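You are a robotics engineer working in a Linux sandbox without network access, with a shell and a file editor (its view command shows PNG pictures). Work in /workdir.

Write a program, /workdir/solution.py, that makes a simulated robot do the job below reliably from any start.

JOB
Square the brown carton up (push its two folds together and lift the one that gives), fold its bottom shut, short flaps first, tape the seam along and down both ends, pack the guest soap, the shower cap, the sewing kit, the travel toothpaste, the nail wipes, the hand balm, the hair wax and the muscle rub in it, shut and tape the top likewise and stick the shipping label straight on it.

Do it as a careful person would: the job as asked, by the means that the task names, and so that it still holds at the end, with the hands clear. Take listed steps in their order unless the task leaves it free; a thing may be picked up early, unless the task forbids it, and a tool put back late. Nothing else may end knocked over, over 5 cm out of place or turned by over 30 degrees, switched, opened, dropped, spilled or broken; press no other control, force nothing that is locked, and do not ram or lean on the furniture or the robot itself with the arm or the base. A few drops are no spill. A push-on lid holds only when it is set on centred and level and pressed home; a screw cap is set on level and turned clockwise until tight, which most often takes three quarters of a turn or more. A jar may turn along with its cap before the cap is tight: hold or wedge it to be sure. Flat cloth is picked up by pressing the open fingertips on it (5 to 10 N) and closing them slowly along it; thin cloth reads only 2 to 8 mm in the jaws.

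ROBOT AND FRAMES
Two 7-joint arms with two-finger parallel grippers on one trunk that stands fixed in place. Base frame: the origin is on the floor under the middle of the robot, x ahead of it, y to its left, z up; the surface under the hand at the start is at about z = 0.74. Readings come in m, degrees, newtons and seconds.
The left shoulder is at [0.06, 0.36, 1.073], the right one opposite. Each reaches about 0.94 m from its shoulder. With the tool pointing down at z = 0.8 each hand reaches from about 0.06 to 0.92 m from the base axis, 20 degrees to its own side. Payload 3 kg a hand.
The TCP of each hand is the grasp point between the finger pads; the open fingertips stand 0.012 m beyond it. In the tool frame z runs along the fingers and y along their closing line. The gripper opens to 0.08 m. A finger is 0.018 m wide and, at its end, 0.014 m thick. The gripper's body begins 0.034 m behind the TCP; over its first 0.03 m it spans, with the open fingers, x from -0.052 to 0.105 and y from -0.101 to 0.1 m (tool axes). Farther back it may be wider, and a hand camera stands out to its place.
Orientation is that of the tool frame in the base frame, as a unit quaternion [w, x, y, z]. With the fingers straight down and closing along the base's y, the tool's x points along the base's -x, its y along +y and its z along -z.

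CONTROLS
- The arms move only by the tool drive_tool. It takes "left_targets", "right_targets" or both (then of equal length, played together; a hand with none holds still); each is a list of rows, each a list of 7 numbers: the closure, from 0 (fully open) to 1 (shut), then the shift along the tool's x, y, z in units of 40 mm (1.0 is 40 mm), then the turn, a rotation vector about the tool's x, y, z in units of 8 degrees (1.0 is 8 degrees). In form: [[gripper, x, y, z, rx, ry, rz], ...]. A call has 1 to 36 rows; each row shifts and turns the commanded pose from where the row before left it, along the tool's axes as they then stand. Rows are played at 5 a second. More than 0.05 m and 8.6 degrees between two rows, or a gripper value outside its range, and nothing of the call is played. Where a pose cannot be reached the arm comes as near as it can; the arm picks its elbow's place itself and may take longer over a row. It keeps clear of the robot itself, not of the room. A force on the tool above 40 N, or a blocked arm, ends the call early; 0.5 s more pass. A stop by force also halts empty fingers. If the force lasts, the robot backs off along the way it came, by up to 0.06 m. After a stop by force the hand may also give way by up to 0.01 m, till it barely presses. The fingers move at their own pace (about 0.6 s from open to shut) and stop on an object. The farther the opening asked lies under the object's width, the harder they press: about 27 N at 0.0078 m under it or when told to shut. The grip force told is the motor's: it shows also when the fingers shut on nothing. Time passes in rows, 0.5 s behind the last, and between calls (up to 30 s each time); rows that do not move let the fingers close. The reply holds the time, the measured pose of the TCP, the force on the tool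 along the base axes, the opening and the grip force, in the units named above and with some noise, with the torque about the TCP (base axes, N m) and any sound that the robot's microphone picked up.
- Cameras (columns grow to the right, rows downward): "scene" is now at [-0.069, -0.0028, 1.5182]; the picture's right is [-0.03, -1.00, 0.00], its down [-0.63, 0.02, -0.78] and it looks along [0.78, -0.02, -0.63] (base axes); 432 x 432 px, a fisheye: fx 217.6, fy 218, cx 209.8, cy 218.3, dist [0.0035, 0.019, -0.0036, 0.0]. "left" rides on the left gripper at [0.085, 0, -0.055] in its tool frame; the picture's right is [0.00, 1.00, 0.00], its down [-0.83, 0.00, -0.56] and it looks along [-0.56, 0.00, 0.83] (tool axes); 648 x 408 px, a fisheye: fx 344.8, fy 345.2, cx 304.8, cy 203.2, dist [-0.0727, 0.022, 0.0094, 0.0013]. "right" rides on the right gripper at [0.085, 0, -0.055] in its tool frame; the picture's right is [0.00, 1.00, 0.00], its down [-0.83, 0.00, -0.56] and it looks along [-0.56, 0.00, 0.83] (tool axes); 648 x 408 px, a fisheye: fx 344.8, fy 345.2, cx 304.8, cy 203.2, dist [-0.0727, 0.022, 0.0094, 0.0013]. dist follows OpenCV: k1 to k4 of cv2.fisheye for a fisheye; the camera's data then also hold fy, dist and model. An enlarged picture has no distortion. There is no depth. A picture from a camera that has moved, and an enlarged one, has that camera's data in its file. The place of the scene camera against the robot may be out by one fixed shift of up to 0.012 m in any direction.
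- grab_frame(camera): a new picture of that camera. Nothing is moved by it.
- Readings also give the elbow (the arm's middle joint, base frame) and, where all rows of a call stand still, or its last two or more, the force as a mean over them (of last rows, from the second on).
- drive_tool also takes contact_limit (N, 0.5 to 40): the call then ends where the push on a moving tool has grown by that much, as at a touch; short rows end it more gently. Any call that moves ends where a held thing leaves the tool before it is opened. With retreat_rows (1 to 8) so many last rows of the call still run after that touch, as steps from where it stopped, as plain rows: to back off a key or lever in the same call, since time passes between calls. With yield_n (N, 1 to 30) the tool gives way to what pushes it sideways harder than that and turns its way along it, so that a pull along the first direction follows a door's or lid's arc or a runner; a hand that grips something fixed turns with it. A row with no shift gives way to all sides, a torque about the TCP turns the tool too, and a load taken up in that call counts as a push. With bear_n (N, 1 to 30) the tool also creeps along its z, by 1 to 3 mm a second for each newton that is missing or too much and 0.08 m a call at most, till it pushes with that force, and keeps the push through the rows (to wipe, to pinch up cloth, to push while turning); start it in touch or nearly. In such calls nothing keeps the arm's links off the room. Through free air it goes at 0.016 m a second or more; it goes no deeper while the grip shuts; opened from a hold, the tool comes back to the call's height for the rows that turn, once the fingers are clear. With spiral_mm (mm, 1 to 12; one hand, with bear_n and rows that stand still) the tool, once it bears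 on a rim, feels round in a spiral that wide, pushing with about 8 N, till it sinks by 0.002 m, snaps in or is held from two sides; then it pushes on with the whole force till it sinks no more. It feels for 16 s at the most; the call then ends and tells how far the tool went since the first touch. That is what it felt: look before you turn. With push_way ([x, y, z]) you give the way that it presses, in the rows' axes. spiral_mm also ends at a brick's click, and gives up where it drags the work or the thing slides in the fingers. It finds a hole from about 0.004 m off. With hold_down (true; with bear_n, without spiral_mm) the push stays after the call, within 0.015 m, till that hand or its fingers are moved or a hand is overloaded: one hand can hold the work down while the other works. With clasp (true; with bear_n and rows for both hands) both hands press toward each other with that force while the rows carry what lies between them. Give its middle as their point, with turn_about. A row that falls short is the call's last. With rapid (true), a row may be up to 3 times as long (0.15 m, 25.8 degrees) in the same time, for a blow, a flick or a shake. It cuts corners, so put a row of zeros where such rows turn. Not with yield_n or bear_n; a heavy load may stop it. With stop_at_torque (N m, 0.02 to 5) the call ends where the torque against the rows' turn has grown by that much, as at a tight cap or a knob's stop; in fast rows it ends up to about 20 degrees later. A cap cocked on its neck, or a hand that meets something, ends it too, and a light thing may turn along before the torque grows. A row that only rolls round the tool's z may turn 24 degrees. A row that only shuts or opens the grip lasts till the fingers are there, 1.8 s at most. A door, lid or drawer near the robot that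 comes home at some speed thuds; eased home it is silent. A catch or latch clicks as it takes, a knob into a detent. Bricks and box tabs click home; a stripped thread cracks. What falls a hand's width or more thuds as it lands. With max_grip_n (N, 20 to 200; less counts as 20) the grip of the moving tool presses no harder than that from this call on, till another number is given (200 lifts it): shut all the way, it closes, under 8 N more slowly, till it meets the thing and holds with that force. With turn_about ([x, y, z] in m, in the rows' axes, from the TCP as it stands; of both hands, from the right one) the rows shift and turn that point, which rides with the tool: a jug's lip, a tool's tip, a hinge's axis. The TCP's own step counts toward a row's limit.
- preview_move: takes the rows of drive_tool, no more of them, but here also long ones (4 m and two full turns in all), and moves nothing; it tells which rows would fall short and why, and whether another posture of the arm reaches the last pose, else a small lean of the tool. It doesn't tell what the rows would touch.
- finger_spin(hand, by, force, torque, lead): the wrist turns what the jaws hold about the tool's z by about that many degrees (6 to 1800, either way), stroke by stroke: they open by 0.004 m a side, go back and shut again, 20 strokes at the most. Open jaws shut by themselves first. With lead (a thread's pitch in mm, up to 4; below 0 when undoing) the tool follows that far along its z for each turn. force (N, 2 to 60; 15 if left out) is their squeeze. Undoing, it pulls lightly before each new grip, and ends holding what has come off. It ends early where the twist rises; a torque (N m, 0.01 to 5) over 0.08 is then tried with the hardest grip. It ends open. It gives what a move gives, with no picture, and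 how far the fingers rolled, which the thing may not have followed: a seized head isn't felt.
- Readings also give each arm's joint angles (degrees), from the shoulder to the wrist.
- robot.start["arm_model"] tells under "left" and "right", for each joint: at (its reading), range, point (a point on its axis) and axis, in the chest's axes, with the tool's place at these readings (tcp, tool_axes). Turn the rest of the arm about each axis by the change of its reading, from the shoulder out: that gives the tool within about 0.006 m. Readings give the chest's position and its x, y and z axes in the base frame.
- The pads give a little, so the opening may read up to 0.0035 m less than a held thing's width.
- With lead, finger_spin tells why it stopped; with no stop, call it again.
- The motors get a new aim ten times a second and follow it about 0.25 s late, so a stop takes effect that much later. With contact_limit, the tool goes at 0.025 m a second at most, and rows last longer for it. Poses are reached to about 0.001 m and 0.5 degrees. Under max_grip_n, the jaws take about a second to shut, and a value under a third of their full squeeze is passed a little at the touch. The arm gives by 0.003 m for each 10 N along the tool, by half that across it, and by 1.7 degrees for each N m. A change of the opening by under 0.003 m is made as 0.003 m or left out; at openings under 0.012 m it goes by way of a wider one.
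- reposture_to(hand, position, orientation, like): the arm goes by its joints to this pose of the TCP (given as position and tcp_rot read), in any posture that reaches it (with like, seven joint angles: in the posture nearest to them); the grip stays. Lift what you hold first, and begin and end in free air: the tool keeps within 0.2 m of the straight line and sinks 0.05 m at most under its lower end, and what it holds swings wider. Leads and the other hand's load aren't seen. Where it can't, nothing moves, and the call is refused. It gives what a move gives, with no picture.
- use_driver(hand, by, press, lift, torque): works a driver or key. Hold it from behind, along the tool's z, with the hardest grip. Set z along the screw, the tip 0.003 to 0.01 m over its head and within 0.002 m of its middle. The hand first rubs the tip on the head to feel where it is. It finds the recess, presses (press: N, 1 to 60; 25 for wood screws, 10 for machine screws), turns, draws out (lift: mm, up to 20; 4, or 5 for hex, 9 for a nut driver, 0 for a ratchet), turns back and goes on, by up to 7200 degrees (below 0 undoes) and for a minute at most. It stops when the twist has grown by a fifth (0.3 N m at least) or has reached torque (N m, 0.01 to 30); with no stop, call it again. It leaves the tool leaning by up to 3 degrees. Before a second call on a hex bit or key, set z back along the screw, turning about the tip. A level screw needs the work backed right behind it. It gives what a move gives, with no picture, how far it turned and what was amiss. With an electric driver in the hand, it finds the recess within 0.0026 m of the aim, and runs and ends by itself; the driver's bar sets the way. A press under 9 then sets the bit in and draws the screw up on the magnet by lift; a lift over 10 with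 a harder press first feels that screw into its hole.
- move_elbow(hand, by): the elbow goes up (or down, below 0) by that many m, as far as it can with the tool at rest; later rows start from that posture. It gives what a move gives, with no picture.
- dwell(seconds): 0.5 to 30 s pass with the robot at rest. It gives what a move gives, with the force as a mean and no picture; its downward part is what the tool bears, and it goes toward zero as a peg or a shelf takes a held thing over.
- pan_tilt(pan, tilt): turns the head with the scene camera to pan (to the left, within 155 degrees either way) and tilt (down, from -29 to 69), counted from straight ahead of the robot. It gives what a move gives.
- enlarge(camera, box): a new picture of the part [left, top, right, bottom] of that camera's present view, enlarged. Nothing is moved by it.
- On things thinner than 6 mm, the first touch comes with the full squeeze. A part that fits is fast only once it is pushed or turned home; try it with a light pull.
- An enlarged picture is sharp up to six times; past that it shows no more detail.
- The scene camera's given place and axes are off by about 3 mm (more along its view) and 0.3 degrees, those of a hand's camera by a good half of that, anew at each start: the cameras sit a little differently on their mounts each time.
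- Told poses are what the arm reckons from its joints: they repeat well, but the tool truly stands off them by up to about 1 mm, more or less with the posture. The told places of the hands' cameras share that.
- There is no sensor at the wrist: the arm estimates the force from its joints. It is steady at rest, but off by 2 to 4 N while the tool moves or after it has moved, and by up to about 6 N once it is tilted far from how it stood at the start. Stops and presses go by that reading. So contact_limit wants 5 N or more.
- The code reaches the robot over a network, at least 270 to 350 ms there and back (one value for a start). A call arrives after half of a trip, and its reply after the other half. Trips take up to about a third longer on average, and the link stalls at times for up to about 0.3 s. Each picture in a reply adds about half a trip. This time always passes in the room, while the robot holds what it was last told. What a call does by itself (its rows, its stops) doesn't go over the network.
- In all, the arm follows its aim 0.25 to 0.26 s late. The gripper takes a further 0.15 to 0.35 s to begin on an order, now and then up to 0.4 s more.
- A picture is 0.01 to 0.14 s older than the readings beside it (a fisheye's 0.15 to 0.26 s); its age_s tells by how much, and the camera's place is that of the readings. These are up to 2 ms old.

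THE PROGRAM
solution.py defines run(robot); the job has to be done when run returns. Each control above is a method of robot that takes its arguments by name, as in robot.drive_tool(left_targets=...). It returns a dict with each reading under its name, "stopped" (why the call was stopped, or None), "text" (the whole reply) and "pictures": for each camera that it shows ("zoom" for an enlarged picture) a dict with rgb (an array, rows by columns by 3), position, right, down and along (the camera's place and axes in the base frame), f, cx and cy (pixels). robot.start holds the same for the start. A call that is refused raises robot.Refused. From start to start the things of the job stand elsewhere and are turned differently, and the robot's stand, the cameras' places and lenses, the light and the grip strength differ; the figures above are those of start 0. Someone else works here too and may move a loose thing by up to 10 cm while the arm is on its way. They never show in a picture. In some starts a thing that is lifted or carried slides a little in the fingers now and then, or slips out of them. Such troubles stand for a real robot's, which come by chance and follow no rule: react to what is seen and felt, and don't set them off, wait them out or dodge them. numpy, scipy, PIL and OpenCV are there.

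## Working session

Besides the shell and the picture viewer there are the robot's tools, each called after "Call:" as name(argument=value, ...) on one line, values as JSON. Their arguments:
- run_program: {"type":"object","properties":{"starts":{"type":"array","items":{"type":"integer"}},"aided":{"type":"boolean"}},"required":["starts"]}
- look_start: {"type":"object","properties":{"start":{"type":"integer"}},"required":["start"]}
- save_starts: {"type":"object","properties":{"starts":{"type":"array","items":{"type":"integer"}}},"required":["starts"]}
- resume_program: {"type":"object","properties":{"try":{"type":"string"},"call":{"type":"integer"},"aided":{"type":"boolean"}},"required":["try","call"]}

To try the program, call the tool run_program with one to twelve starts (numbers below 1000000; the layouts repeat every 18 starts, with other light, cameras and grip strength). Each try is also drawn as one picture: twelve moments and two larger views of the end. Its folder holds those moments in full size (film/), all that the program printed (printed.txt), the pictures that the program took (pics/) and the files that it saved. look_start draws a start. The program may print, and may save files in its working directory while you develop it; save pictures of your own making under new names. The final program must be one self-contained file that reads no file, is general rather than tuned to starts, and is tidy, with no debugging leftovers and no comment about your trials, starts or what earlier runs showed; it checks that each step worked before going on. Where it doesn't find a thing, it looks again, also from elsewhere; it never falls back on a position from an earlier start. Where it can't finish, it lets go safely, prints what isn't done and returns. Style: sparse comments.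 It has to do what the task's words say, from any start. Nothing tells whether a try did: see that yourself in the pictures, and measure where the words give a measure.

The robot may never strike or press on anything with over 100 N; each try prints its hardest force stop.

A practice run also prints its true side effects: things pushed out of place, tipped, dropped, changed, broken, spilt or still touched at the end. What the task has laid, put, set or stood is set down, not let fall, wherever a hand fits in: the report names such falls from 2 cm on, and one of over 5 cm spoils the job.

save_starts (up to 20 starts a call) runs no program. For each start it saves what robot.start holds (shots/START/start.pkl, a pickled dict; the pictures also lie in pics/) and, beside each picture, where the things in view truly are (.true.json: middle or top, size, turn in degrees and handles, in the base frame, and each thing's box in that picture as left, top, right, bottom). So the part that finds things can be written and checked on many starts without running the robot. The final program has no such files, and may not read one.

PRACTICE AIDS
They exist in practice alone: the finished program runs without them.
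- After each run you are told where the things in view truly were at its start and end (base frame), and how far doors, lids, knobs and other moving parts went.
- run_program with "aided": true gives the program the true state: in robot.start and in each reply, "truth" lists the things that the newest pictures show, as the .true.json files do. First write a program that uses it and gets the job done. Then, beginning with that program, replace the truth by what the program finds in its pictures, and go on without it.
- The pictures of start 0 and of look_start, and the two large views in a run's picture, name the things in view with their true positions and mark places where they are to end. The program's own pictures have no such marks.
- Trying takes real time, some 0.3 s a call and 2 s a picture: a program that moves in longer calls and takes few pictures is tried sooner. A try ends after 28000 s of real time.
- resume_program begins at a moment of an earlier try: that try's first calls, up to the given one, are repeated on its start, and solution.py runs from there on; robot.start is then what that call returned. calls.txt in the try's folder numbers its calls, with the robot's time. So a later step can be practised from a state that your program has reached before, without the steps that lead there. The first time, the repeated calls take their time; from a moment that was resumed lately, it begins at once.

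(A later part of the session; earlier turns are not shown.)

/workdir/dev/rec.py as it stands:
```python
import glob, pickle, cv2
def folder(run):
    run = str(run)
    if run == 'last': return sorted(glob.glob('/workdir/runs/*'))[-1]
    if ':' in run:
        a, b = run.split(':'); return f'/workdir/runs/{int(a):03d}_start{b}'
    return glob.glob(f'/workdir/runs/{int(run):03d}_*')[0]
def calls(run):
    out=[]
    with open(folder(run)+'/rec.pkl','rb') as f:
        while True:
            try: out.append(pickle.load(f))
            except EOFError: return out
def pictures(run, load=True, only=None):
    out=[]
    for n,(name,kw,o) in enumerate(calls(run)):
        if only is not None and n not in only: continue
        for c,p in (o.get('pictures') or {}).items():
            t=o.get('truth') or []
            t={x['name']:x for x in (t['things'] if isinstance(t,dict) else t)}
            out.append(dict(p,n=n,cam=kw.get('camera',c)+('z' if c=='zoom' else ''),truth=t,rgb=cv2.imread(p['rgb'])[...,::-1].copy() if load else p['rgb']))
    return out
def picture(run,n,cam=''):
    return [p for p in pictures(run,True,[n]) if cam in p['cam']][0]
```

```bash
cd /workdir; cat dev/build.sh dev/exp.sh dev/log.sh dev/notes.sh dev/trace.py; ls dev runs
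```

```text
#!/bin/bash
# build.sh [final | stop_after_method|- [run call]]
cd /workdir
if [ "$1" = final ]; then cat src/*.py > solution.py; else
cat src/*.py dev/dbg.py dev/trace.py > solution.py
if [ -n "$1" ] && [ "$1" != - ]; then sed -i "s/^STOP_AFTER = None/STOP_AFTER = '$1'/" solution.py; fi
if [ -n "$2" ]; then sed -i "s/^REPLAY = None/REPLAY = ('$2', $3)/" solution.py; fi; fi
python3 -m py_compile solution.py
#!/bin/bash
# exp.sh file : solution = src + Spy + an experiment that defines exp(r)
cd /workdir; cat src/*.py dev/dbg.py dev/$1 > solution.py
cat >> solution.py <<'P'

def run(robot):
    import traceback
    r = Spy(robot)
    try: exp(r)
    except Exception: r.say('CRASH', traceback.format_exc()[-900:])
P
python3 -m py_compile solution.py
#!/bin/bash
# log.sh run[:start] [fields, default pF] [from] [to]
python3 - "$1" "${2:-pF}" "${3:-0}" "${4:-99999}" <<'P'
import sys,re
sys.path.insert(0,'/workdir/dev')
from rec import folder
keep=sys.argv[2]; n=0; out=[]
for l in open(folder(sys.argv[1])+'/log.txt'):
    l=l.rstrip()
    if l.startswith('#'):
        n=int(l[1:].split()[0])
    if not int(sys.argv[3])<=n<=int(sys.argv[4]): continue
    if l.startswith('#'):
        hands=[h[0] for h in ('left','right') if h+'_targets' in l] or ['l','r']
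        if 'b' in keep: hands=['l','r']
        if keep!='-' and 'enlarge' not in l and 'grab' not in l: out.append(re.sub(r'drive_tool |_targets|eft|ight| t=\S+','',l))
    elif l.startswith('    !!'): out.append(f'  #{n}'+l[3:260])
    elif l.startswith('    '):
        if l[4] in hands and keep!='-':
            f=re.findall(r'(\w)=(\[[^\]]*\]|\S+)',l); out[-1]+=' |'+l[4]+' '+' '.join(k+v.replace(', ',' ') for k,v in f if k in keep)
    else: out.append(f'  #{n} '+l.replace("'",''))
print('\n'.join(out))
P
#!/bin/bash
# notes.sh run-prefix [grep pattern] : the traced remarks of runs
for d in /workdir/runs/$1*; do echo "--- $(basename $d)"; awk '/^#/{n=$1} /^>>/{sub(/^>> /,""); print n,$0} /^    !!/{if ($0 !~ /!! heard: (rip|snap|, )*$/) print n,substr($0,5,230)} /^(Traceback|  File|    [a-z]{3}|[A-Z])/{print}' $d/log.txt | grep -E "${2:-.}" | sed "s/'//g"; done
import traceback
_Job, _run, _explains = Job, run, Evidence.explains
STOP_AFTER = None
def _e(P, t, dy=0, per=360):
    if P is None or t is None: return 'none'
    c = t.get('centre') or t['top']
    return f"({(P[0,3]-c[0])*1e3:.1f} {(P[1,3]-c[1])*1e3:.1f} {wrap(yaw_of(P)-t['yaw']-dy,per):.1f})"
class Stop(BaseException): pass
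def _wrap(name, after=None):
    f = getattr(_Job, name)
    def g(s, *a, **k):
        r = s.arms.robot
        if after is None: r.say('==', name, *[x.name for x in a if hasattr(x, 'name')], f't={r.t}')
        try: out = f(s, *a, **k)
        except Trouble as e:
            if not getattr(e, 'told', 0): r.say('TROUBLE in', name, e); e.told = 1
            raise
        if after: after(s, r, *a)
        if name == STOP_AFTER: raise Stop
        return out
    g.__name__ = name; g.__doc__ = f.__doc__; setattr(_Job, name, g)
def _goods(s, r, *a): r.say('goods', ' '.join(g.name[-4:] + _e(g.pose, r.truth.get(g.name), 0, .01 if g.round else 180) for g in s.goods))
def _survey(s, r): r.say('survey gun', _e(s.gun, r.truth.get('red tape gun')), 'label', _e(s.label, r.truth.get('shipping label'), 90), 'flat', _e(s.tube, r.truth.get('brown carton'), 90), round(s.angle), 'spot', s.spot[:2, 3])
def _tube(s, r): r.say('tube', s.tube[:2, 3], round(yaw_of(s.tube), 1), _e(s.tube, r.fresh.get('brown carton'), 90), round(s.angle), 'true', [v['now'] for k, v in r.fresh.items() if k.endswith(('left wall', 'right wall'))])
def _carton(s, r, *a):
    t = r.truth.get('brown carton'); e = ''
    if t:
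        b = r.truth.get('brown carton back wall'); c = (np.array(t['centre']) + b['centre']) / 2 if b else t['centre']
        e = _e(s.carton, dict(centre=list(c), yaw=t['yaw']), 0, 180) + f" z={c[2]:.3f}"
    end = 'top' if s.height == TOP else 'bottom'
    r.say('carton', s.carton[:2, 3], round(yaw_of(s.carton), 1), e, s.flaps.round(), 'true', {k.split()[2][0]: round(v['now']) for k, v in r.fresh.items() if k.endswith(end + ' flap')})
def _approach(s, r, g, h, p, o): r.say('at', g.name, h, 'lean', round(np.degrees(np.arccos(min(1, -p[2, 2])))), _e(g.pose, r.truth.get(g.name), 0, .01 if g.round else 180))
def _gun(s, r): r.say('gun', _e(s.gun, r.fresh.get('red tape gun')))
for _n, _a in dict(see_goods=_goods, survey=_survey, look_at_tube=_tube, look_at_carton=_carton, approach=_approach, take_gun=_gun).items(): _wrap(_n, _a)
for _n in 'let_go look_again make_room slide_flat bend_open stand_up fold_short_bottom straighten fold_long_bottom shut_bottom turn_over splay pack put_in fold_short_top shut_top tape stick_label'.split(): _wrap(_n)
def run(robot):
    r = Spy(robot)
    def explains(s, parts):
        ok = _explains(s, parts)
        if min(s.debug) < .7: r.say('explains', np.round(s.debug, 2), ok)
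        return ok
    Evidence.explains = explains
    try: _run(r)
    except Stop: pass
    except Exception: r.say('CRASH', traceback.format_exc()[-700:])
    r.say('END t=', r.t)
dev:
base.py
build.sh
core.py
dbg.py
dry.py
e1.py
e10.py
e11.py
e12.py
e13.py
e14.py
e14base.py
e15.py
e16.py
e16base.py
e17.py
e18.py
e18base.py
e19.py
e2.py
e20.py
e21.py
e22.py
e23.py
e23base.py
e24.py
e3.py
e4.py
e5.py
e6.py
e7.py
e8.py
e9.py
ed.py
exp.sh
handview.py
kin.py
l.sh
layouts.py
log.sh
masks.py
mk.sh
mont.py
notes.sh
ortho.py
rec.py
s1.py
s2.py
see.py
show.py
t1.py
t2.py
t3.py
t4.py
t5.py
t6.py
t7.py
t8.py
tables.json
trace.py
v.sh
x1.py
x2.py
x3.py
x4.py
x5.py
x6.py
x7.py

runs:
002_start0
003_start0
004_start16
005_start0
006_start0
007_start17
008_start17
009_start17
010_start17
011_start17
012_start17
013_start17
014_start17
015_start17
016_start17
017_start17
018_start17
019_start35
020_start35
021_start35
022_start35
023_start35
024_start35
025_start35
026_start35
027_start35
028_start35
029_start35
030_start35
031_start35
032_start35
033_start35
034_start35
035_start35
036_start35
037_start35
038_start35
039_start35
040_start35
041_start35
042_start35
043_start35
044_start35
045_start35
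046_start35
047_start18
047_start19
047_start20
047_start21
048_start22
048_start23
048_start24
048_start25
048_start26
048_start27
048_start28
048_start29
048_start30
048_start31
048_start32
048_start33
049_start36
049_start50
050_start36
050_start37
050_start38
050_start50
051_start38
052_start38
053_start38
054_start38
055_start38
056_start36
057_start36
058_start38
059_start38
060_start36
061_start36
061_start37
061_start38
061_start52
062_start36
062_start37
062_start38
062_start52
```

```bash
cd /workdir; dev/log.sh 062:36 pFM 178 222 | cut -c1-220; cat dev/dbg.py
```

```text
#178 r=9 |r p[0.6348 -0.4385 0.9265] F[0.0 -0.1 -1.7] M[0.08 -0.07 0.05]
#180 r=4 |r p[0.675 -0.4395 0.8167] F[0.3 -0.5 0.4] M[0.06 0.19 -0.06]
#181 r=2 contact_limit=12 |r p[0.6753 -0.4392 0.7678] F[1.4 0.3 1.5] M[-0.04 0.27 -0.09]
#182 r=3 |r p[0.6746 -0.4397 0.7672] F[-0.2 0.9 1.4] M[-0.07 0.1 -0.01]
#183 r=4 |r p[0.6749 -0.4397 0.7668] F[1.1 1.6 1.7] M[-0.06 0.24 -0.07]
#184 r=9 |r p[0.6558 -0.4376 1.0134] F[1.4 0.9 -4.5] M[-0.19 0.65 -0.13]
  #184 >> gun none
#185 r=20 |r p[0.8122 0.0004 1.1547] F[2.4 -2.6 -3.1] M[0.07 0.12 0.13]
#186 r=6 |r p[0.8125 -0.0006 1.0479] F[2.3 -0.7 -2.9] M[-0.06 0.3 0.3]
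#187 r=7 |r p[0.7905 -0.0009 1.0491] F[7.4 0.1 -2.9] M[-0.04 -0.64 0.17]
#188 r=2 |r p[0.7914 -0.0008 1.0486] F[5.9 -0.4 -1.9] M[-0.03 -0.35 0.24]
#189 r=7 |r p[0.792 -0.0008 1.0897] F[5.1 -0.1 -2.5] M[-0.18 -0.44 0.24]
  #189 !! heard: rip
#190 r=7 |r p[0.7787 -0.0008 1.1192] F[2.6 -0.5 -2.1] M[-0.09 0.17 0.29]
#191 r=4 |r p[0.7728 -0.0022 1.1178] F[6.4 -0.3 8.2] M[-0.17 -0.09 0.36]
  #191 !! heard: snap, rip
#192 r=2 |r p[0.7724 -0.002 1.1179] F[5.9 0.6 5.8] M[-0.27 -0.16 0.31]
#193 r=4 |r p[0.7494 -0.0012 1.1178] F[4.5 -0.2 5.6] M[-0.01 0.31 0.43]
  #193 !! heard: rip
#194 l=13 |l p[0.6414 0.0624 0.944] F[-1.1 -0.5 -1.5] M[-0.25 -0.2 0.15]
#195 l=3 |l p[0.6414 0.0623 0.9337] F[-2.1 -0.1 9.2] M[-0.15 0.04 0.2]
#196 r=27 |r p[0.5443 -0.0012 1.1198] F[2.8 0.0 4.7] M[-0.02 0.11 0.31]
  #196 !! heard: rip, rip, rip, rip, rip
#197 r=16 |r p[0.3826 -0.0018 1.0495] F[4.0 -1.9 -1.5] M[-0.02 0.42 0.68]
#198 r=3 |r p[0.3733 -0.0016 1.0434] F[3.2 -0.6 -1.0] M[-0.26 0.58 0.51]
#199 r=4 |r p[0.3735 -0.0016 1.0379] F[-7.5 -0.2 8.6] M[-0.29 0.13 0.12]
#200 r=2 |r p[0.3766 -0.0013 1.0379] F[-10.5 -0.4 9.8] M[-0.45 0.02 -0.08]
#201 r=2 |r p[0.3795 -0.0017 1.0379] F[-10.5 -1.9 9.4] M[-0.43 0.0 -0.15]
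#202 r=2 |r p[0.3827 -0.0014 1.0385] F[-9.3 -1.3 7.8] M[-0.19 0.17 0.17]
#203 r=2 |r p[0.3852 -0.0017 1.039] F[-9.8 -2.4 8.5] M[-0.16 0.14 0.22]
#204 r=2 |r p[0.3866 -0.0019 1.0387] F[-10.9 -2.8 9.6] M[-0.18 0.08 0.16]
#205 r=2 |r p[0.3884 -0.0015 1.0382] F[-9.3 -3.1 8.7] M[-0.16 0.11 0.12]
#206 r=10 |r p[0.3929 -0.0016 0.9864] F[-2.5 0.1 -0.6] M[-0.3 1.09 0.25]
  #206 !! heard: rip, rip
#207 r=15 |r p[0.4241 -0.0021 1.0402] F[0.6 -0.7 -2.8] M[-0.18 0.5 0.06]
#208 r=5 |r p[0.4392 -0.0018 1.0477] F[0.2 -1.5 -3.9] M[0.1 0.42 0.34]
#209 r=3 |r p[0.4405 -0.0016 1.0475] F[-1.2 -1.4 -3.4] M[0.14 0.75 0.48]
  #209 !! heard: snap
#210 r=2 |r p[0.4016 -0.0019 1.0689] F[1.9 0.9 -2.9] M[-0.05 0.47 0.32]
#211 r=17 |r p[0.656 -0.439 1.0124] F[-0.2 1.1 -4.7] M[-0.24 0.34 -0.02]
#212 r=6 |r p[0.6755 -0.4396 0.7991] F[0.9 -0.5 -3.2] M[-0.02 0.46 0.05]
#213 r=7 |r p[0.6761 -0.4386 0.7717] F[1.6 1.5 1.7] M[0.09 0.22 0.1]
#214 r=4 |r p[0.6763 -0.4387 0.7715] F[1.9 0.6 0.3] M[0.03 0.33 -0.05]
#215 r=8 |r p[0.6759 -0.4392 0.9192] F[0.6 0.6 0.1] M[-0.09 0.02 -0.02]
#216 l=3 |l p[0.6411 0.0827 0.9891] F[1.0 -1.0 -2.1] M[-0.24 -0.03 -0.04]
#217 l=22 r=22 |l p[0.5156 0.2207 1.1197] F[0.0 -0.3 -1.7] M[0.16 -0.07 -0.04] |r p[0.5158 -0.2194 1.1206] F[1.8 -1.2 0.1] M[0.16 0.28 -0.1]
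#218 reposture_to hand=l position=[0.51518, 0.22021000000000002, 1.11991] like=[23.39999999999999, -15, 0, 126.2, 0, 70.4, 32.9] orientation=[4.2862641613479496e-17, -0.00029999989550006447, 0.9999999550000304, 6.0185313
  #220 >> carton [0.6597 0.0095] 7.6 (-0.8 0.0 -0.4) z=0.866 [84. 90. 86. 90.] true {f: 90, r: 90, b: 90}
  #220 >> == turn_over t=494.7
#221 l=12 r=12 |l p[0.6467 0.1465 0.9277] F[-1.0 0.8 -4.1] M[-0.55 -0.27 0.1] |r p[0.6836 -0.1263 0.9269] F[1.5 -0.8 0.5] M[0.01 0.11 0.21]
#222 l=3 r=3 |l p[0.6517 0.1128 0.8774] F[0.8 1.0 -3.3] M[-0.54 0.05 -0.01] |r p[0.6791 -0.0923 0.8769] F[3.3 -0.1 0.9] M[0.06 0.09 0.44]
import pickle, time, os, sys, glob, shutil
np.set_printoptions(precision=4, suppress=True, linewidth=200)
REPLAY = None
class Spy:
    """development wrapper: logs every call, keeps the truth, replays an earlier try's replies"""
    def __init__(s, robot):
        s._r = robot; s.start = robot.start; s.Refused = robot.Refused; s.n = 0; s.truth = {}; s.fresh = {}; s.log = open('log.txt', 'w'); s.t0 = time.time(); s.t = 0
        s.old, s.upto = (glob.glob(f'/workdir/runs/{REPLAY[0]}*')[0], REPLAY[1]) if REPLAY else (None, 0)
        os.makedirs('p', exist_ok=True); s.rec = open('rec.pkl', 'wb'); s.past = []
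        if s.old:
            with open(s.old + '/rec.pkl', 'rb') as f:
                s.past = [pickle.load(f) for _ in range(s.upto + 1)]
            s.start = s._full(s.past[0][2])
        s._keep('start', {}, s.start, s.past[0][2] if s.old else None); s._take(s.start)
    def _full(s, o):
        o = dict(o)
        if o.get('pictures'):
            o['pictures'] = {c: dict(p, rgb=cv2.imread(glob.glob(p['rgb'])[0])[..., ::-1].copy()) for c, p in o['pictures'].items()}
        return o
    def _keep(s, name, kw, o, thin=None):
        if thin is None:
            thin = dict(o)
            if o.get('pictures'):
                thin['pictures'] = {}
                for c, p in o['pictures'].items():
                    cv2.imwrite(f'p/{s.n:03d}_{c}.png', p['rgb'][..., ::-1], [cv2.IMWRITE_PNG_COMPRESSION, 1])
                    thin['pictures'][c] = dict(p, rgb=s._home() + f'/p/{s.n:03d}_{c}.png')
        pickle.dump((name, kw, thin), s.rec); s.rec.flush()
    def _home(s):
        return os.getcwd()
    def _take(s, o):
        t = o.get('truth')
        if t:
            s.fresh = {x['name']: x for x in (t['things'] if isinstance(t, dict) else t)}
            s.truth.update(s.fresh)
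    def __getattr__(s, name):
        f = getattr(s._r, name)
        def call(**kw):
            s.n += 1
            if s.n <= s.upto:
                name0, kw0, thin = s.past[s.n]; o = s._full(thin)
                if name0 != name: raise RuntimeError(f'replay mismatch at {s.n}: {name0} vs {name}')
                if repr(kw0) != repr(kw): s.say('REPLAY DIFFERS at', s.n)
                s._keep(name0, kw0, o, thin)
            else:
                o = f(**kw); s._keep(name, kw, o)
            if o.get('pictures'): s._take(o)
            s.t = o.get('t', s.t)
            line = f"#{s.n} t={s.t} {name} " + ' '.join(f"{k}={len(v) if 'targets' in k else v}" for k, v in kw.items())
            if 'left_position' in o:
                for h in ('left', 'right'):
                    w_, x_, y_, z_ = o[h+'_tcp_rot']; Z = Rotation.from_quat([x_, y_, z_, w_]).as_matrix()[:, 2]
                    line += f"\n    {h[0]} p={o[h+'_position']} z={np.round(Z,2).tolist()} F={o[h+'_force']} M={o[h+'_ft_torque']} w={o[h+'_width']} g={o[h+'_gripper_force']} q={o[h+'_joint angles']}"
                known = ('stops so far', 't:', 'left_', 'right_', 'chest', 'head', 'left joints', 'right joints')
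                extra = [l for l in o['text'].split('\n') if not l.startswith(known)]
                if extra or o['stopped']: line += f"\n    !! " + ' | '.join(extra)
            s.log.write(line + '\n'); s.log.flush()
            return o
        return call
    def say(s, *a):
        s.log.write('>> ' + ' '.join(str(x) for x in a) + '\n'); s.log.flush()
    def parts(s):
        short = lambda k: k.replace('brown carton ', '').replace(' flap', '').replace('bottom', 'B').replace('top', 'T')
        s.say({short(k): v['now'] for k, v in s.fresh.items() if 'now' in v}, {k[-6:]: (v.get('centre'), v.get('yaw'), v.get('tilt')) for k, v in s.fresh.items() if k in ('brown carton',)})
```

```bash
cd /workdir; dev/log.sh 062:36 pF 360 420 | cut -c1-200; ls runs/062_start36 runs/062_start36/film; cat runs/062_start36/printed.txt | tail -5
```

```text
#360 r=14 |r p[0.636 -0.4411 0.9273] F[0.5 0.9 0.7]
#362 r=4 |r p[0.6781 -0.439 0.817] F[1.6 0.8 -0.1]
#363 r=2 contact_limit=12 |r p[0.678 -0.4386 0.7674] F[-0.6 -0.4 1.5]
#364 r=3 |r p[0.6784 -0.4383 0.7669] F[1.5 0.3 1.1]
#365 r=4 |r p[0.6786 -0.4385 0.7673] F[0.5 -0.4 1.1]
#366 r=8 |r p[0.6556 -0.4368 0.9664] F[1.7 -0.6 -5.3]
  #366 >> gun none
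#367 r=20 |r p[0.8121 -0.0014 1.0811] F[1.0 -0.4 -2.2]
#368 r=6 |r p[0.8116 -0.0025 0.9756] F[1.8 -2.2 -1.5]
#369 r=8 |r p[0.789 -0.0027 0.9757] F[6.2 -1.2 -1.8]
  #369 !! heard: rip
#370 r=7 |r p[0.7892 -0.0031 1.0167] F[5.6 -0.4 -4.7]
  #370 !! heard: snap, rip
#371 r=4 |r p[0.812 -0.0028 1.0154] F[1.5 -0.7 -3.1]
#372 r=3 |r p[0.8124 -0.0023 0.9753] F[0.8 -0.3 -1.8]
  #372 !! heard: snap
#373 r=8 |r p[0.7893 -0.0029 0.9753] F[6.2 -0.3 -1.1]
  #373 !! heard: rip
#374 r=2 |r p[0.7878 -0.0027 0.9754] F[7.8 -0.4 -1.9]
#375 r=7 |r p[0.7876 -0.0029 1.0162] F[7.2 -0.4 -3.3]
  #375 !! heard: snap, rip, rip
#376 r=5 |r p[0.8094 -0.0026 1.016] F[2.2 0.0 -0.5]
#377 r=3 |r p[0.8103 -0.0027 0.9756] F[1.9 -0.4 -0.2]
  #377 !! heard: snap
#378 r=7 |r p[0.7882 -0.0036 0.9759] F[7.9 1.2 -2.9]
  #378 !! heard: rip
#379 r=2 |r p[0.7871 -0.0034 0.9766] F[9.1 1.3 -3.1]
#380 r=7 |r p[0.787 -0.004 1.0174] F[7.6 -0.9 -3.4]
  #380 !! heard: snap, rip, rip
#381 r=5 |r p[0.809 -0.0025 1.0157] F[0.7 -1.0 -2.9]
#382 r=2 |r p[0.8406 -0.0026 1.0376] F[1.2 -1.1 -3.6]
  #382 !! right hand out of reach, approached as far as the arm can: row 2 (row 2: the arm is stretched; short by 0.008 m and 0.0 degrees)
  #382 >> TROUBLE in tape a pose is out of reach
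  #382 >> == let_go t=888.6
#383 r=4 |r p[0.8411 -0.0029 1.0381] F[2.1 -0.3 1.5]
  #383 !! heard: snap, thud
#384 l=2 r=2 |l p[0.5479 -0.0053 0.864] F[2.1 2.2 4.8] |r p[0.8408 -0.0322 1.0469] F[3.4 0.4 0.8]
#385 l=5 r=5 |l p[0.5475 -0.0045 0.992] F[1.4 -0.2 -1.9] |r p[0.841 -0.0323 1.0476] F[3.2 -0.5 0.4]
  #385 >> == look_again t=893.6
#386 l=15 r=15 |l p[0.6602 0.3308 1.1029] F[0.9 -1.2 -0.2] |r p[0.6603 -0.1798 1.1095] F[1.4 1.0 0.9]
#389 l=8 r=8 |l p[0.6595 0.0805 1.1052] F[-1.6 -0.1 -0.3] |r p[0.6598 -0.4798 1.1108] F[0.5 -0.2 1.0]
  #391 >> goods
#392 l=8 r=8 |l p[0.515 0.2203 1.0463] F[0.1 -0.7 -0.2] |r p[0.5147 -0.2199 1.0498] F[1.9 -1.0 0.7]
#393 reposture_to hand=r position=[0.51491, -0.21997, 1.04994] like=[17.8, -15, 0, 134.0, 0, 57.0, 20.7] orientation=[-0.00029999979100021505, 0.000299999791000258, 0.9999999100001212, 1.3234890991987
  #395 >> explains [0.54 0.64] True
  #395 >> carton [ 0.6435 -0.0075] -88.5 (4.0 -7.0 89.5) z=0.792 [ 47.  55. -88. -75.] true {f: 35, b: 34, l: 88}
  #395 >> == shut_top t=907.0
#396 l=27 r=27 |l p[0.6882 -0.0055 0.9454] F[0.8 0.8 -1.1] |r p[0.4763 -0.1029 0.9147] F[0.7 0.0 1.2]
#397 r=5 |r p[0.4763 -0.0719 0.8348] F[1.2 -1.3 3.0]
#398 l=16 |l p[0.6915 -0.0062 0.8676] F[-1.6 2.3 2.5]
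  #398 !! stopped in row 12 (left hand): the force on the tool passed its limit at 40 N (the readings are from after the stop); the commanded pose is now the measured one
  #398 >> TROUBLE in shut_top stopped in row 12 (left hand): the force on the tool passed its limit at 40 N (the readings are from after the stop); the commanded pose is now the measured one
  #398 >> == let_go t=919.6
#399 l=1 r=1 |l p[0.6914 -0.0061 0.8757] F[-0.9 0.6 -0.9] |r p[0.4762 -0.0717 0.8444] F[1.4 -0.3 -2.6]
#400 l=6 r=6 |l p[0.6907 -0.0064 0.9982] F[0.5 -0.4 -0.8] |r p[0.4762 -0.0719 0.9996] F[-0.2 -0.3 0.2]
  #400 >> == look_again t=923.0
#401 l=27 r=27 |l p[0.6586 0.3299 1.1101] F[0.4 -1.0 -0.6] |r p[0.6602 -0.1801 1.1095] F[-0.4 0.4 1.8]
#404 l=8 r=8 |l p[0.6593 0.0794 1.1086] F[1.8 0.5 -0.4] |r p[0.6599 -0.4804 1.1104] F[1.9 0.8 0.8]
  #406 >> goods
#407 l=8 r=8 |l p[0.5148 0.2196 1.0492] F[1.3 0.8 0.2] |r p[0.5153 -0.2201 1.0501] F[-0.7 -0.9 0.5]
#408 reposture_to hand=r position=[0.51509, -0.22003, 1.05003] like=[16.4, -15, 0, 134.0, 0, 56.9, 13.2] orientation=[4.2862669336883666e-17, 0.0005999989550032258, 0.9999997750007584, -0.000299999477
  #410 >> explains [0.55 0.64] True
  #410 >> carton [ 0.6472 -0.0103] -89.4 (4.7 -5.3 -89.4) z=0.792 [ 47.  51. -88. -76.] true {b: 34, f: 35, l: 88}
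  #410 >> == shut_top t=938.7
#411 l=27 r=27 |l p[0.6927 -0.0095 0.9467] F[0.9 0.4 0.5] |r p[0.4784 -0.1024 0.9149] F[0.8 1.3 -0.5]
#412 r=5 |r p[0.4792 -0.073 0.8346] F[-0.6 -0.1 1.6]
#413 l=17 |l p[0.6966 -0.0102 0.8678] F[0.7 1.5 4.4]
  #413 !! stopped in row 13 (left hand): the force on the tool passed its limit at 49 N (the readings are from after the stop); the commanded pose is now the measured one
  #413 >> TROUBLE in shut_top stopped in row 13 (left hand): the force on the tool passed its limit at 49 N (the readings are from after the stop); the commanded pose is now the measured one
  #413 >> == let_go t=952.1
#414 l=1 r=1 |l p[0.6955 -0.0103 0.8757] F[1.2 0.5 -1.7] |r p[0.4793 -0.0737 0.8447] F[-0.5 -0.3 0.0]
#415 l=6 r=6 |l p[0.6953 -0.0112 0.999] F[0.8 0.0 -1.2] |r p[0.4792 -0.0732 0.9995] F[1.3 1.4 -1.0]
  #415 >> == look_again t=955.4
#416 l=27 r=27 |l p[0.6583 0.3281 1.1115] F[0.7 -1.0 0.8] |r p[0.6606 -0.1798 1.1105] F[2.2 -0.9 0.7]
#419 l=8 r=8 |l p[0.6593 0.0784 1.1095] F[-0.5 0.5 -1.0] |r p[0.6604 -0.4805 1.1101] F[-0.5 -1.2 1.8]
runs/062_start36:
calls.txt
film
film.png
log.txt
p
pics
printed.txt
rec.pkl
solution.py

runs/062_start36/film:
00_0s.png
01_36s.png
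02_73s.png
03_117s.png
04_171s.png
05_241s.png
06_301s.png
07_423s.png
08_586s.png
09_731s.png
10_855s.png
11_988s.png
Stopped because stopped in row 13 (left hand): the force on the tool passed its limit at 54 N (the readings are from after the stop); the commanded pose is now the measured one. Not done: shutting and taping the top, sticking the label on
```

```bash
cd /workdir; for r in 062_start36 062_start37 062_start38 062_start52 061_start36 061_start37 061_start38 061_start52 059_start38; do echo "-- $r"; awk '/^#/{n=$1} /heard/{sub(/^    !! /,""); printf "%s %s; ", n,$0}' runs/$r/log.txt; echo; done; ls runs/062_start36/p | tr '\n' ' '; cat dev/show.py
```

```text
-- 062_start36
#189 heard: rip; #191 heard: snap, rip; #193 heard: rip; #196 heard: rip, rip, rip, rip, rip; #206 heard: rip, rip; #209 heard: snap; #369 heard: rip; #370 heard: snap, rip; #372 heard: snap; #373 heard: rip; #375 heard: snap, rip, rip; #377 heard: snap; #378 heard: rip; #380 heard: snap, rip, rip; #383 heard: snap, thud; 
-- 062_start37
#158 heard: rip; #160 heard: rip; #162 heard: rip; #165 heard: rip, rip, rip, rip, rip; #169 heard: rip; #172 heard: rip; #174 heard: snap; 
-- 062_start38
#115 heard: rip; #116 heard: rip; #119 heard: rip; #120 heard: rip; #123 heard: rip, rip, rip, rip, rip; #126 heard: rip; #128 heard: rip; #133 heard: snap; #247 heard: thud | stopped in row 9 (left hand): the held thing left the tool; the commanded pose is now the measured one; 
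-- 062_start52
#124 heard: rip; #126 heard: rip; #128 heard: rip; #131 heard: rip, rip, rip, rip, rip; #135 heard: rip; #141 heard: snap; 
-- 061_start36
#95 heard: thud; 
-- 061_start37

-- 061_start38

-- 061_start52

-- 059_start38
#18 heard: rip; #19 heard: rip; #21 heard: rip, rip; #24 heard: rip; #28 heard: rip, rip; #29 heard: rip, rip, rip; #34 heard: rip; #38 heard: snap; 
000_left.png 000_right.png 000_scene.png 002_left.png 003_right.png 005_left.png 006_right.png 009_left.png 018_left.png 027_left.png 036_left.png 044_left.png 045_right.png 047_left.png 048_right.png 050_left.png 051_right.png 054_left.png 064_right.png 074_left.png 084_left.png 085_right.png 087_left.png 088_right.png 090_left.png 091_right.png 094_left.png 108_left.png 109_right.png 112_left.png 119_left.png 136_left.png 137_right.png 146_left.png 147_right.png 154_left.png 155_right.png 164_left.png 165_right.png 172_left.png 173_right.png 179_right.png 219_left.png 220_right.png 235_left.png 236_right.png 243_left.png 244_right.png 247_left.png 257_left.png 267_left.png 277_left.png 287_left.png 297_left.png 307_left.png 318_right.png 328_left.png 329_right.png 331_left.png 332_right.png 334_left.png 335_right.png 344_left.png 345_right.png 361_right.png 387_left.png 388_right.png 390_left.png 391_right.png 394_left.png 395_right.png 402_left.png 403_right.png 405_left.png 406_right.png 409_left.png 410_right.png 417_left.png 418_right.png 420_left.png 421_right.png 424_left.png 425_right.png import sys, cv2, numpy as np, glob, os, pickle
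# show.py run cols size numbers|ranges|patterns   -> /tmp/a.png
sys.path.insert(0, os.path.dirname(__file__))
from rec import pictures
run=sys.argv[1]; cols=int(sys.argv[2]); size=int(sys.argv[3])
P=pictures(run, False); fs=[]
for pat in sys.argv[4:] or ['']:
    if pat.isdigit(): fs+=[p for p in P if p['n']==int(pat)]
    elif '-' in pat and pat.replace('-','').isdigit():
        lo,hi=map(int,pat.split('-')); fs+=[p for p in P if lo<=p['n']<=hi]
    else: fs+=[p for p in P if pat in p['cam']]
if os.path.exists('/tmp/a.png'): os.remove('/tmp/a.png')
ims=[]
for p in fs:
    im=cv2.imread(p['rgb'])
    if p['down'][2]>0.05: im=cv2.rotate(im,cv2.ROTATE_180)
    s=size/im.shape[1]
    im=cv2.resize(im,None,fx=s,fy=s,interpolation=cv2.INTER_AREA if s<1 else cv2.INTER_CUBIC)
    cv2.putText(im,f"{p['n']} {p['cam']}",(3,14),0,0.45,(0,255,255),1); ims.append(im)
rows=[]
for i in range(0,len(ims),cols):
    h=max(m.shape[0] for m in ims[i:i+cols]); R=np.zeros((h,size*cols,3),np.uint8)
    for k,m in enumerate(ims[i:i+cols]): R[:m.shape[0],k*size:k*size+m.shape[1]]=m[:,:size]
    rows.append(R)
cv2.imwrite('/tmp/a.png',np.vstack(rows)); print(len(ims))
```

```bash
cd /workdir; python3 - <<'P'
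import cv2
ims=[]
for n in ('219_left','220_right'):
    im=cv2.imread(f'runs/062_start36/p/{n}.png'); ims.append(cv2.resize(im,None,fx=1.3,fy=1.3,interpolation=cv2.INTER_CUBIC))
cv2.imwrite('/tmp/a.png',cv2.vconcat(ims))
P
cat dev/x7.py | head -60
```

```text
def exp(r):
    a=Arms(r); a.opening['right']=.05
    a.travel(.98,left=tool((.55,.35,1)))
    place=flat(.645,0,0,TABLE+TOP)@shift(0,-.036,TOP)
    laying=lambda slope,x,z: place@tool((x,0,z),0,90-slope,90)
    q=lambda: np.round(a.now['right_joint angles']).astype(int).tolist()
    def tr(what,f):
        try: f(); return f'{what} {q()}'
        except Trouble as e: return f'{what} FAIL {str(e)[:40]} {q()}'
    def preview(poses):
        keep=a.aim['right']; rows=[a.row('right',T) for T in poses]; a.aim['right']=keep
        return r._r.preview_move(right_targets=rows)['text'][:150]
    for n,x,y,yaw in ((0,.795,-.555,0),(1,.772,-.654,23),(4,.903,-.519,10),(8,.795,-.455,0),(11,.84,-.482,-6),(12,.904,-.571,-5),(13,.835,-.527,-12),(14,.677,-.53,15),(16,.698,-.535,-8)):
        label=flat(x,y,yaw)
        pinching=lambda back,h=0,lean=56: raised(label,LABEL_HEIGHT+.001)@tool((-.031,0,0),h,lean,90)@shift(0,0,-.0175-back)
        out=[]
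        out.append(tr('hover',lambda:a.travel(.98,right=label@tool((-.05,0,LABEL_HEIGHT+.14),0,14))))
        out.append(tr('cart-in',lambda:a.go(right=[raised(pinching(.05,h,l),.1) for h,l in ((45,10),(30,30),(25,56),(0,56))][0:0]+[label@tool((-.05,0,LABEL_HEIGHT+.14),-45,0)]+[raised(pinching(.05,h,l),.1) for h,l in ((10,10),(25,30),(25,56),(0,56))])))
        out.append(preview([pinching(.04),pinching(0)]))
        out.append(tr('repo-in',lambda:a.reposture('right',raised(pinching(.05),.1),[-30,45,15,100,135,20,-65])))
        out.append(preview([pinching(.04),pinching(0)]))
        out.append(tr('lift',lambda:a.go(right=label@shift(-.03,0,.12)@inverse(label)@pinching(0))))
        p=a.aim['right'][:3,3]
        out.append(tr('cart-out',lambda:a.go(right=[tool(p,yaw+25,56,90),tool((.65,p[1],1.),yaw+25,30,90),tool((.6,-.4,1.02),-70)])))
        out.append(tr('roll',lambda:a.travel(0,right=tool((.6,-.3,1.02),150))))
        out.append(tr('lay',lambda:a.go(right=laying(35,-.011,.14))))
        out.append(preview([laying(35,-.011,.085),laying(50,-.035,.038),laying(58,-.038,.022),laying(58,-.08,.025)]))
        out.append(tr('back',lambda:a.go(right=tool((.6,-.3,1.02),150))))
        out.append(tr('home',lambda:a.reposture('right',tool((.55,-.3,1.05)),[17,-15,1,127,0,67,18])))
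        r.say(n,' | '.join(out))
```

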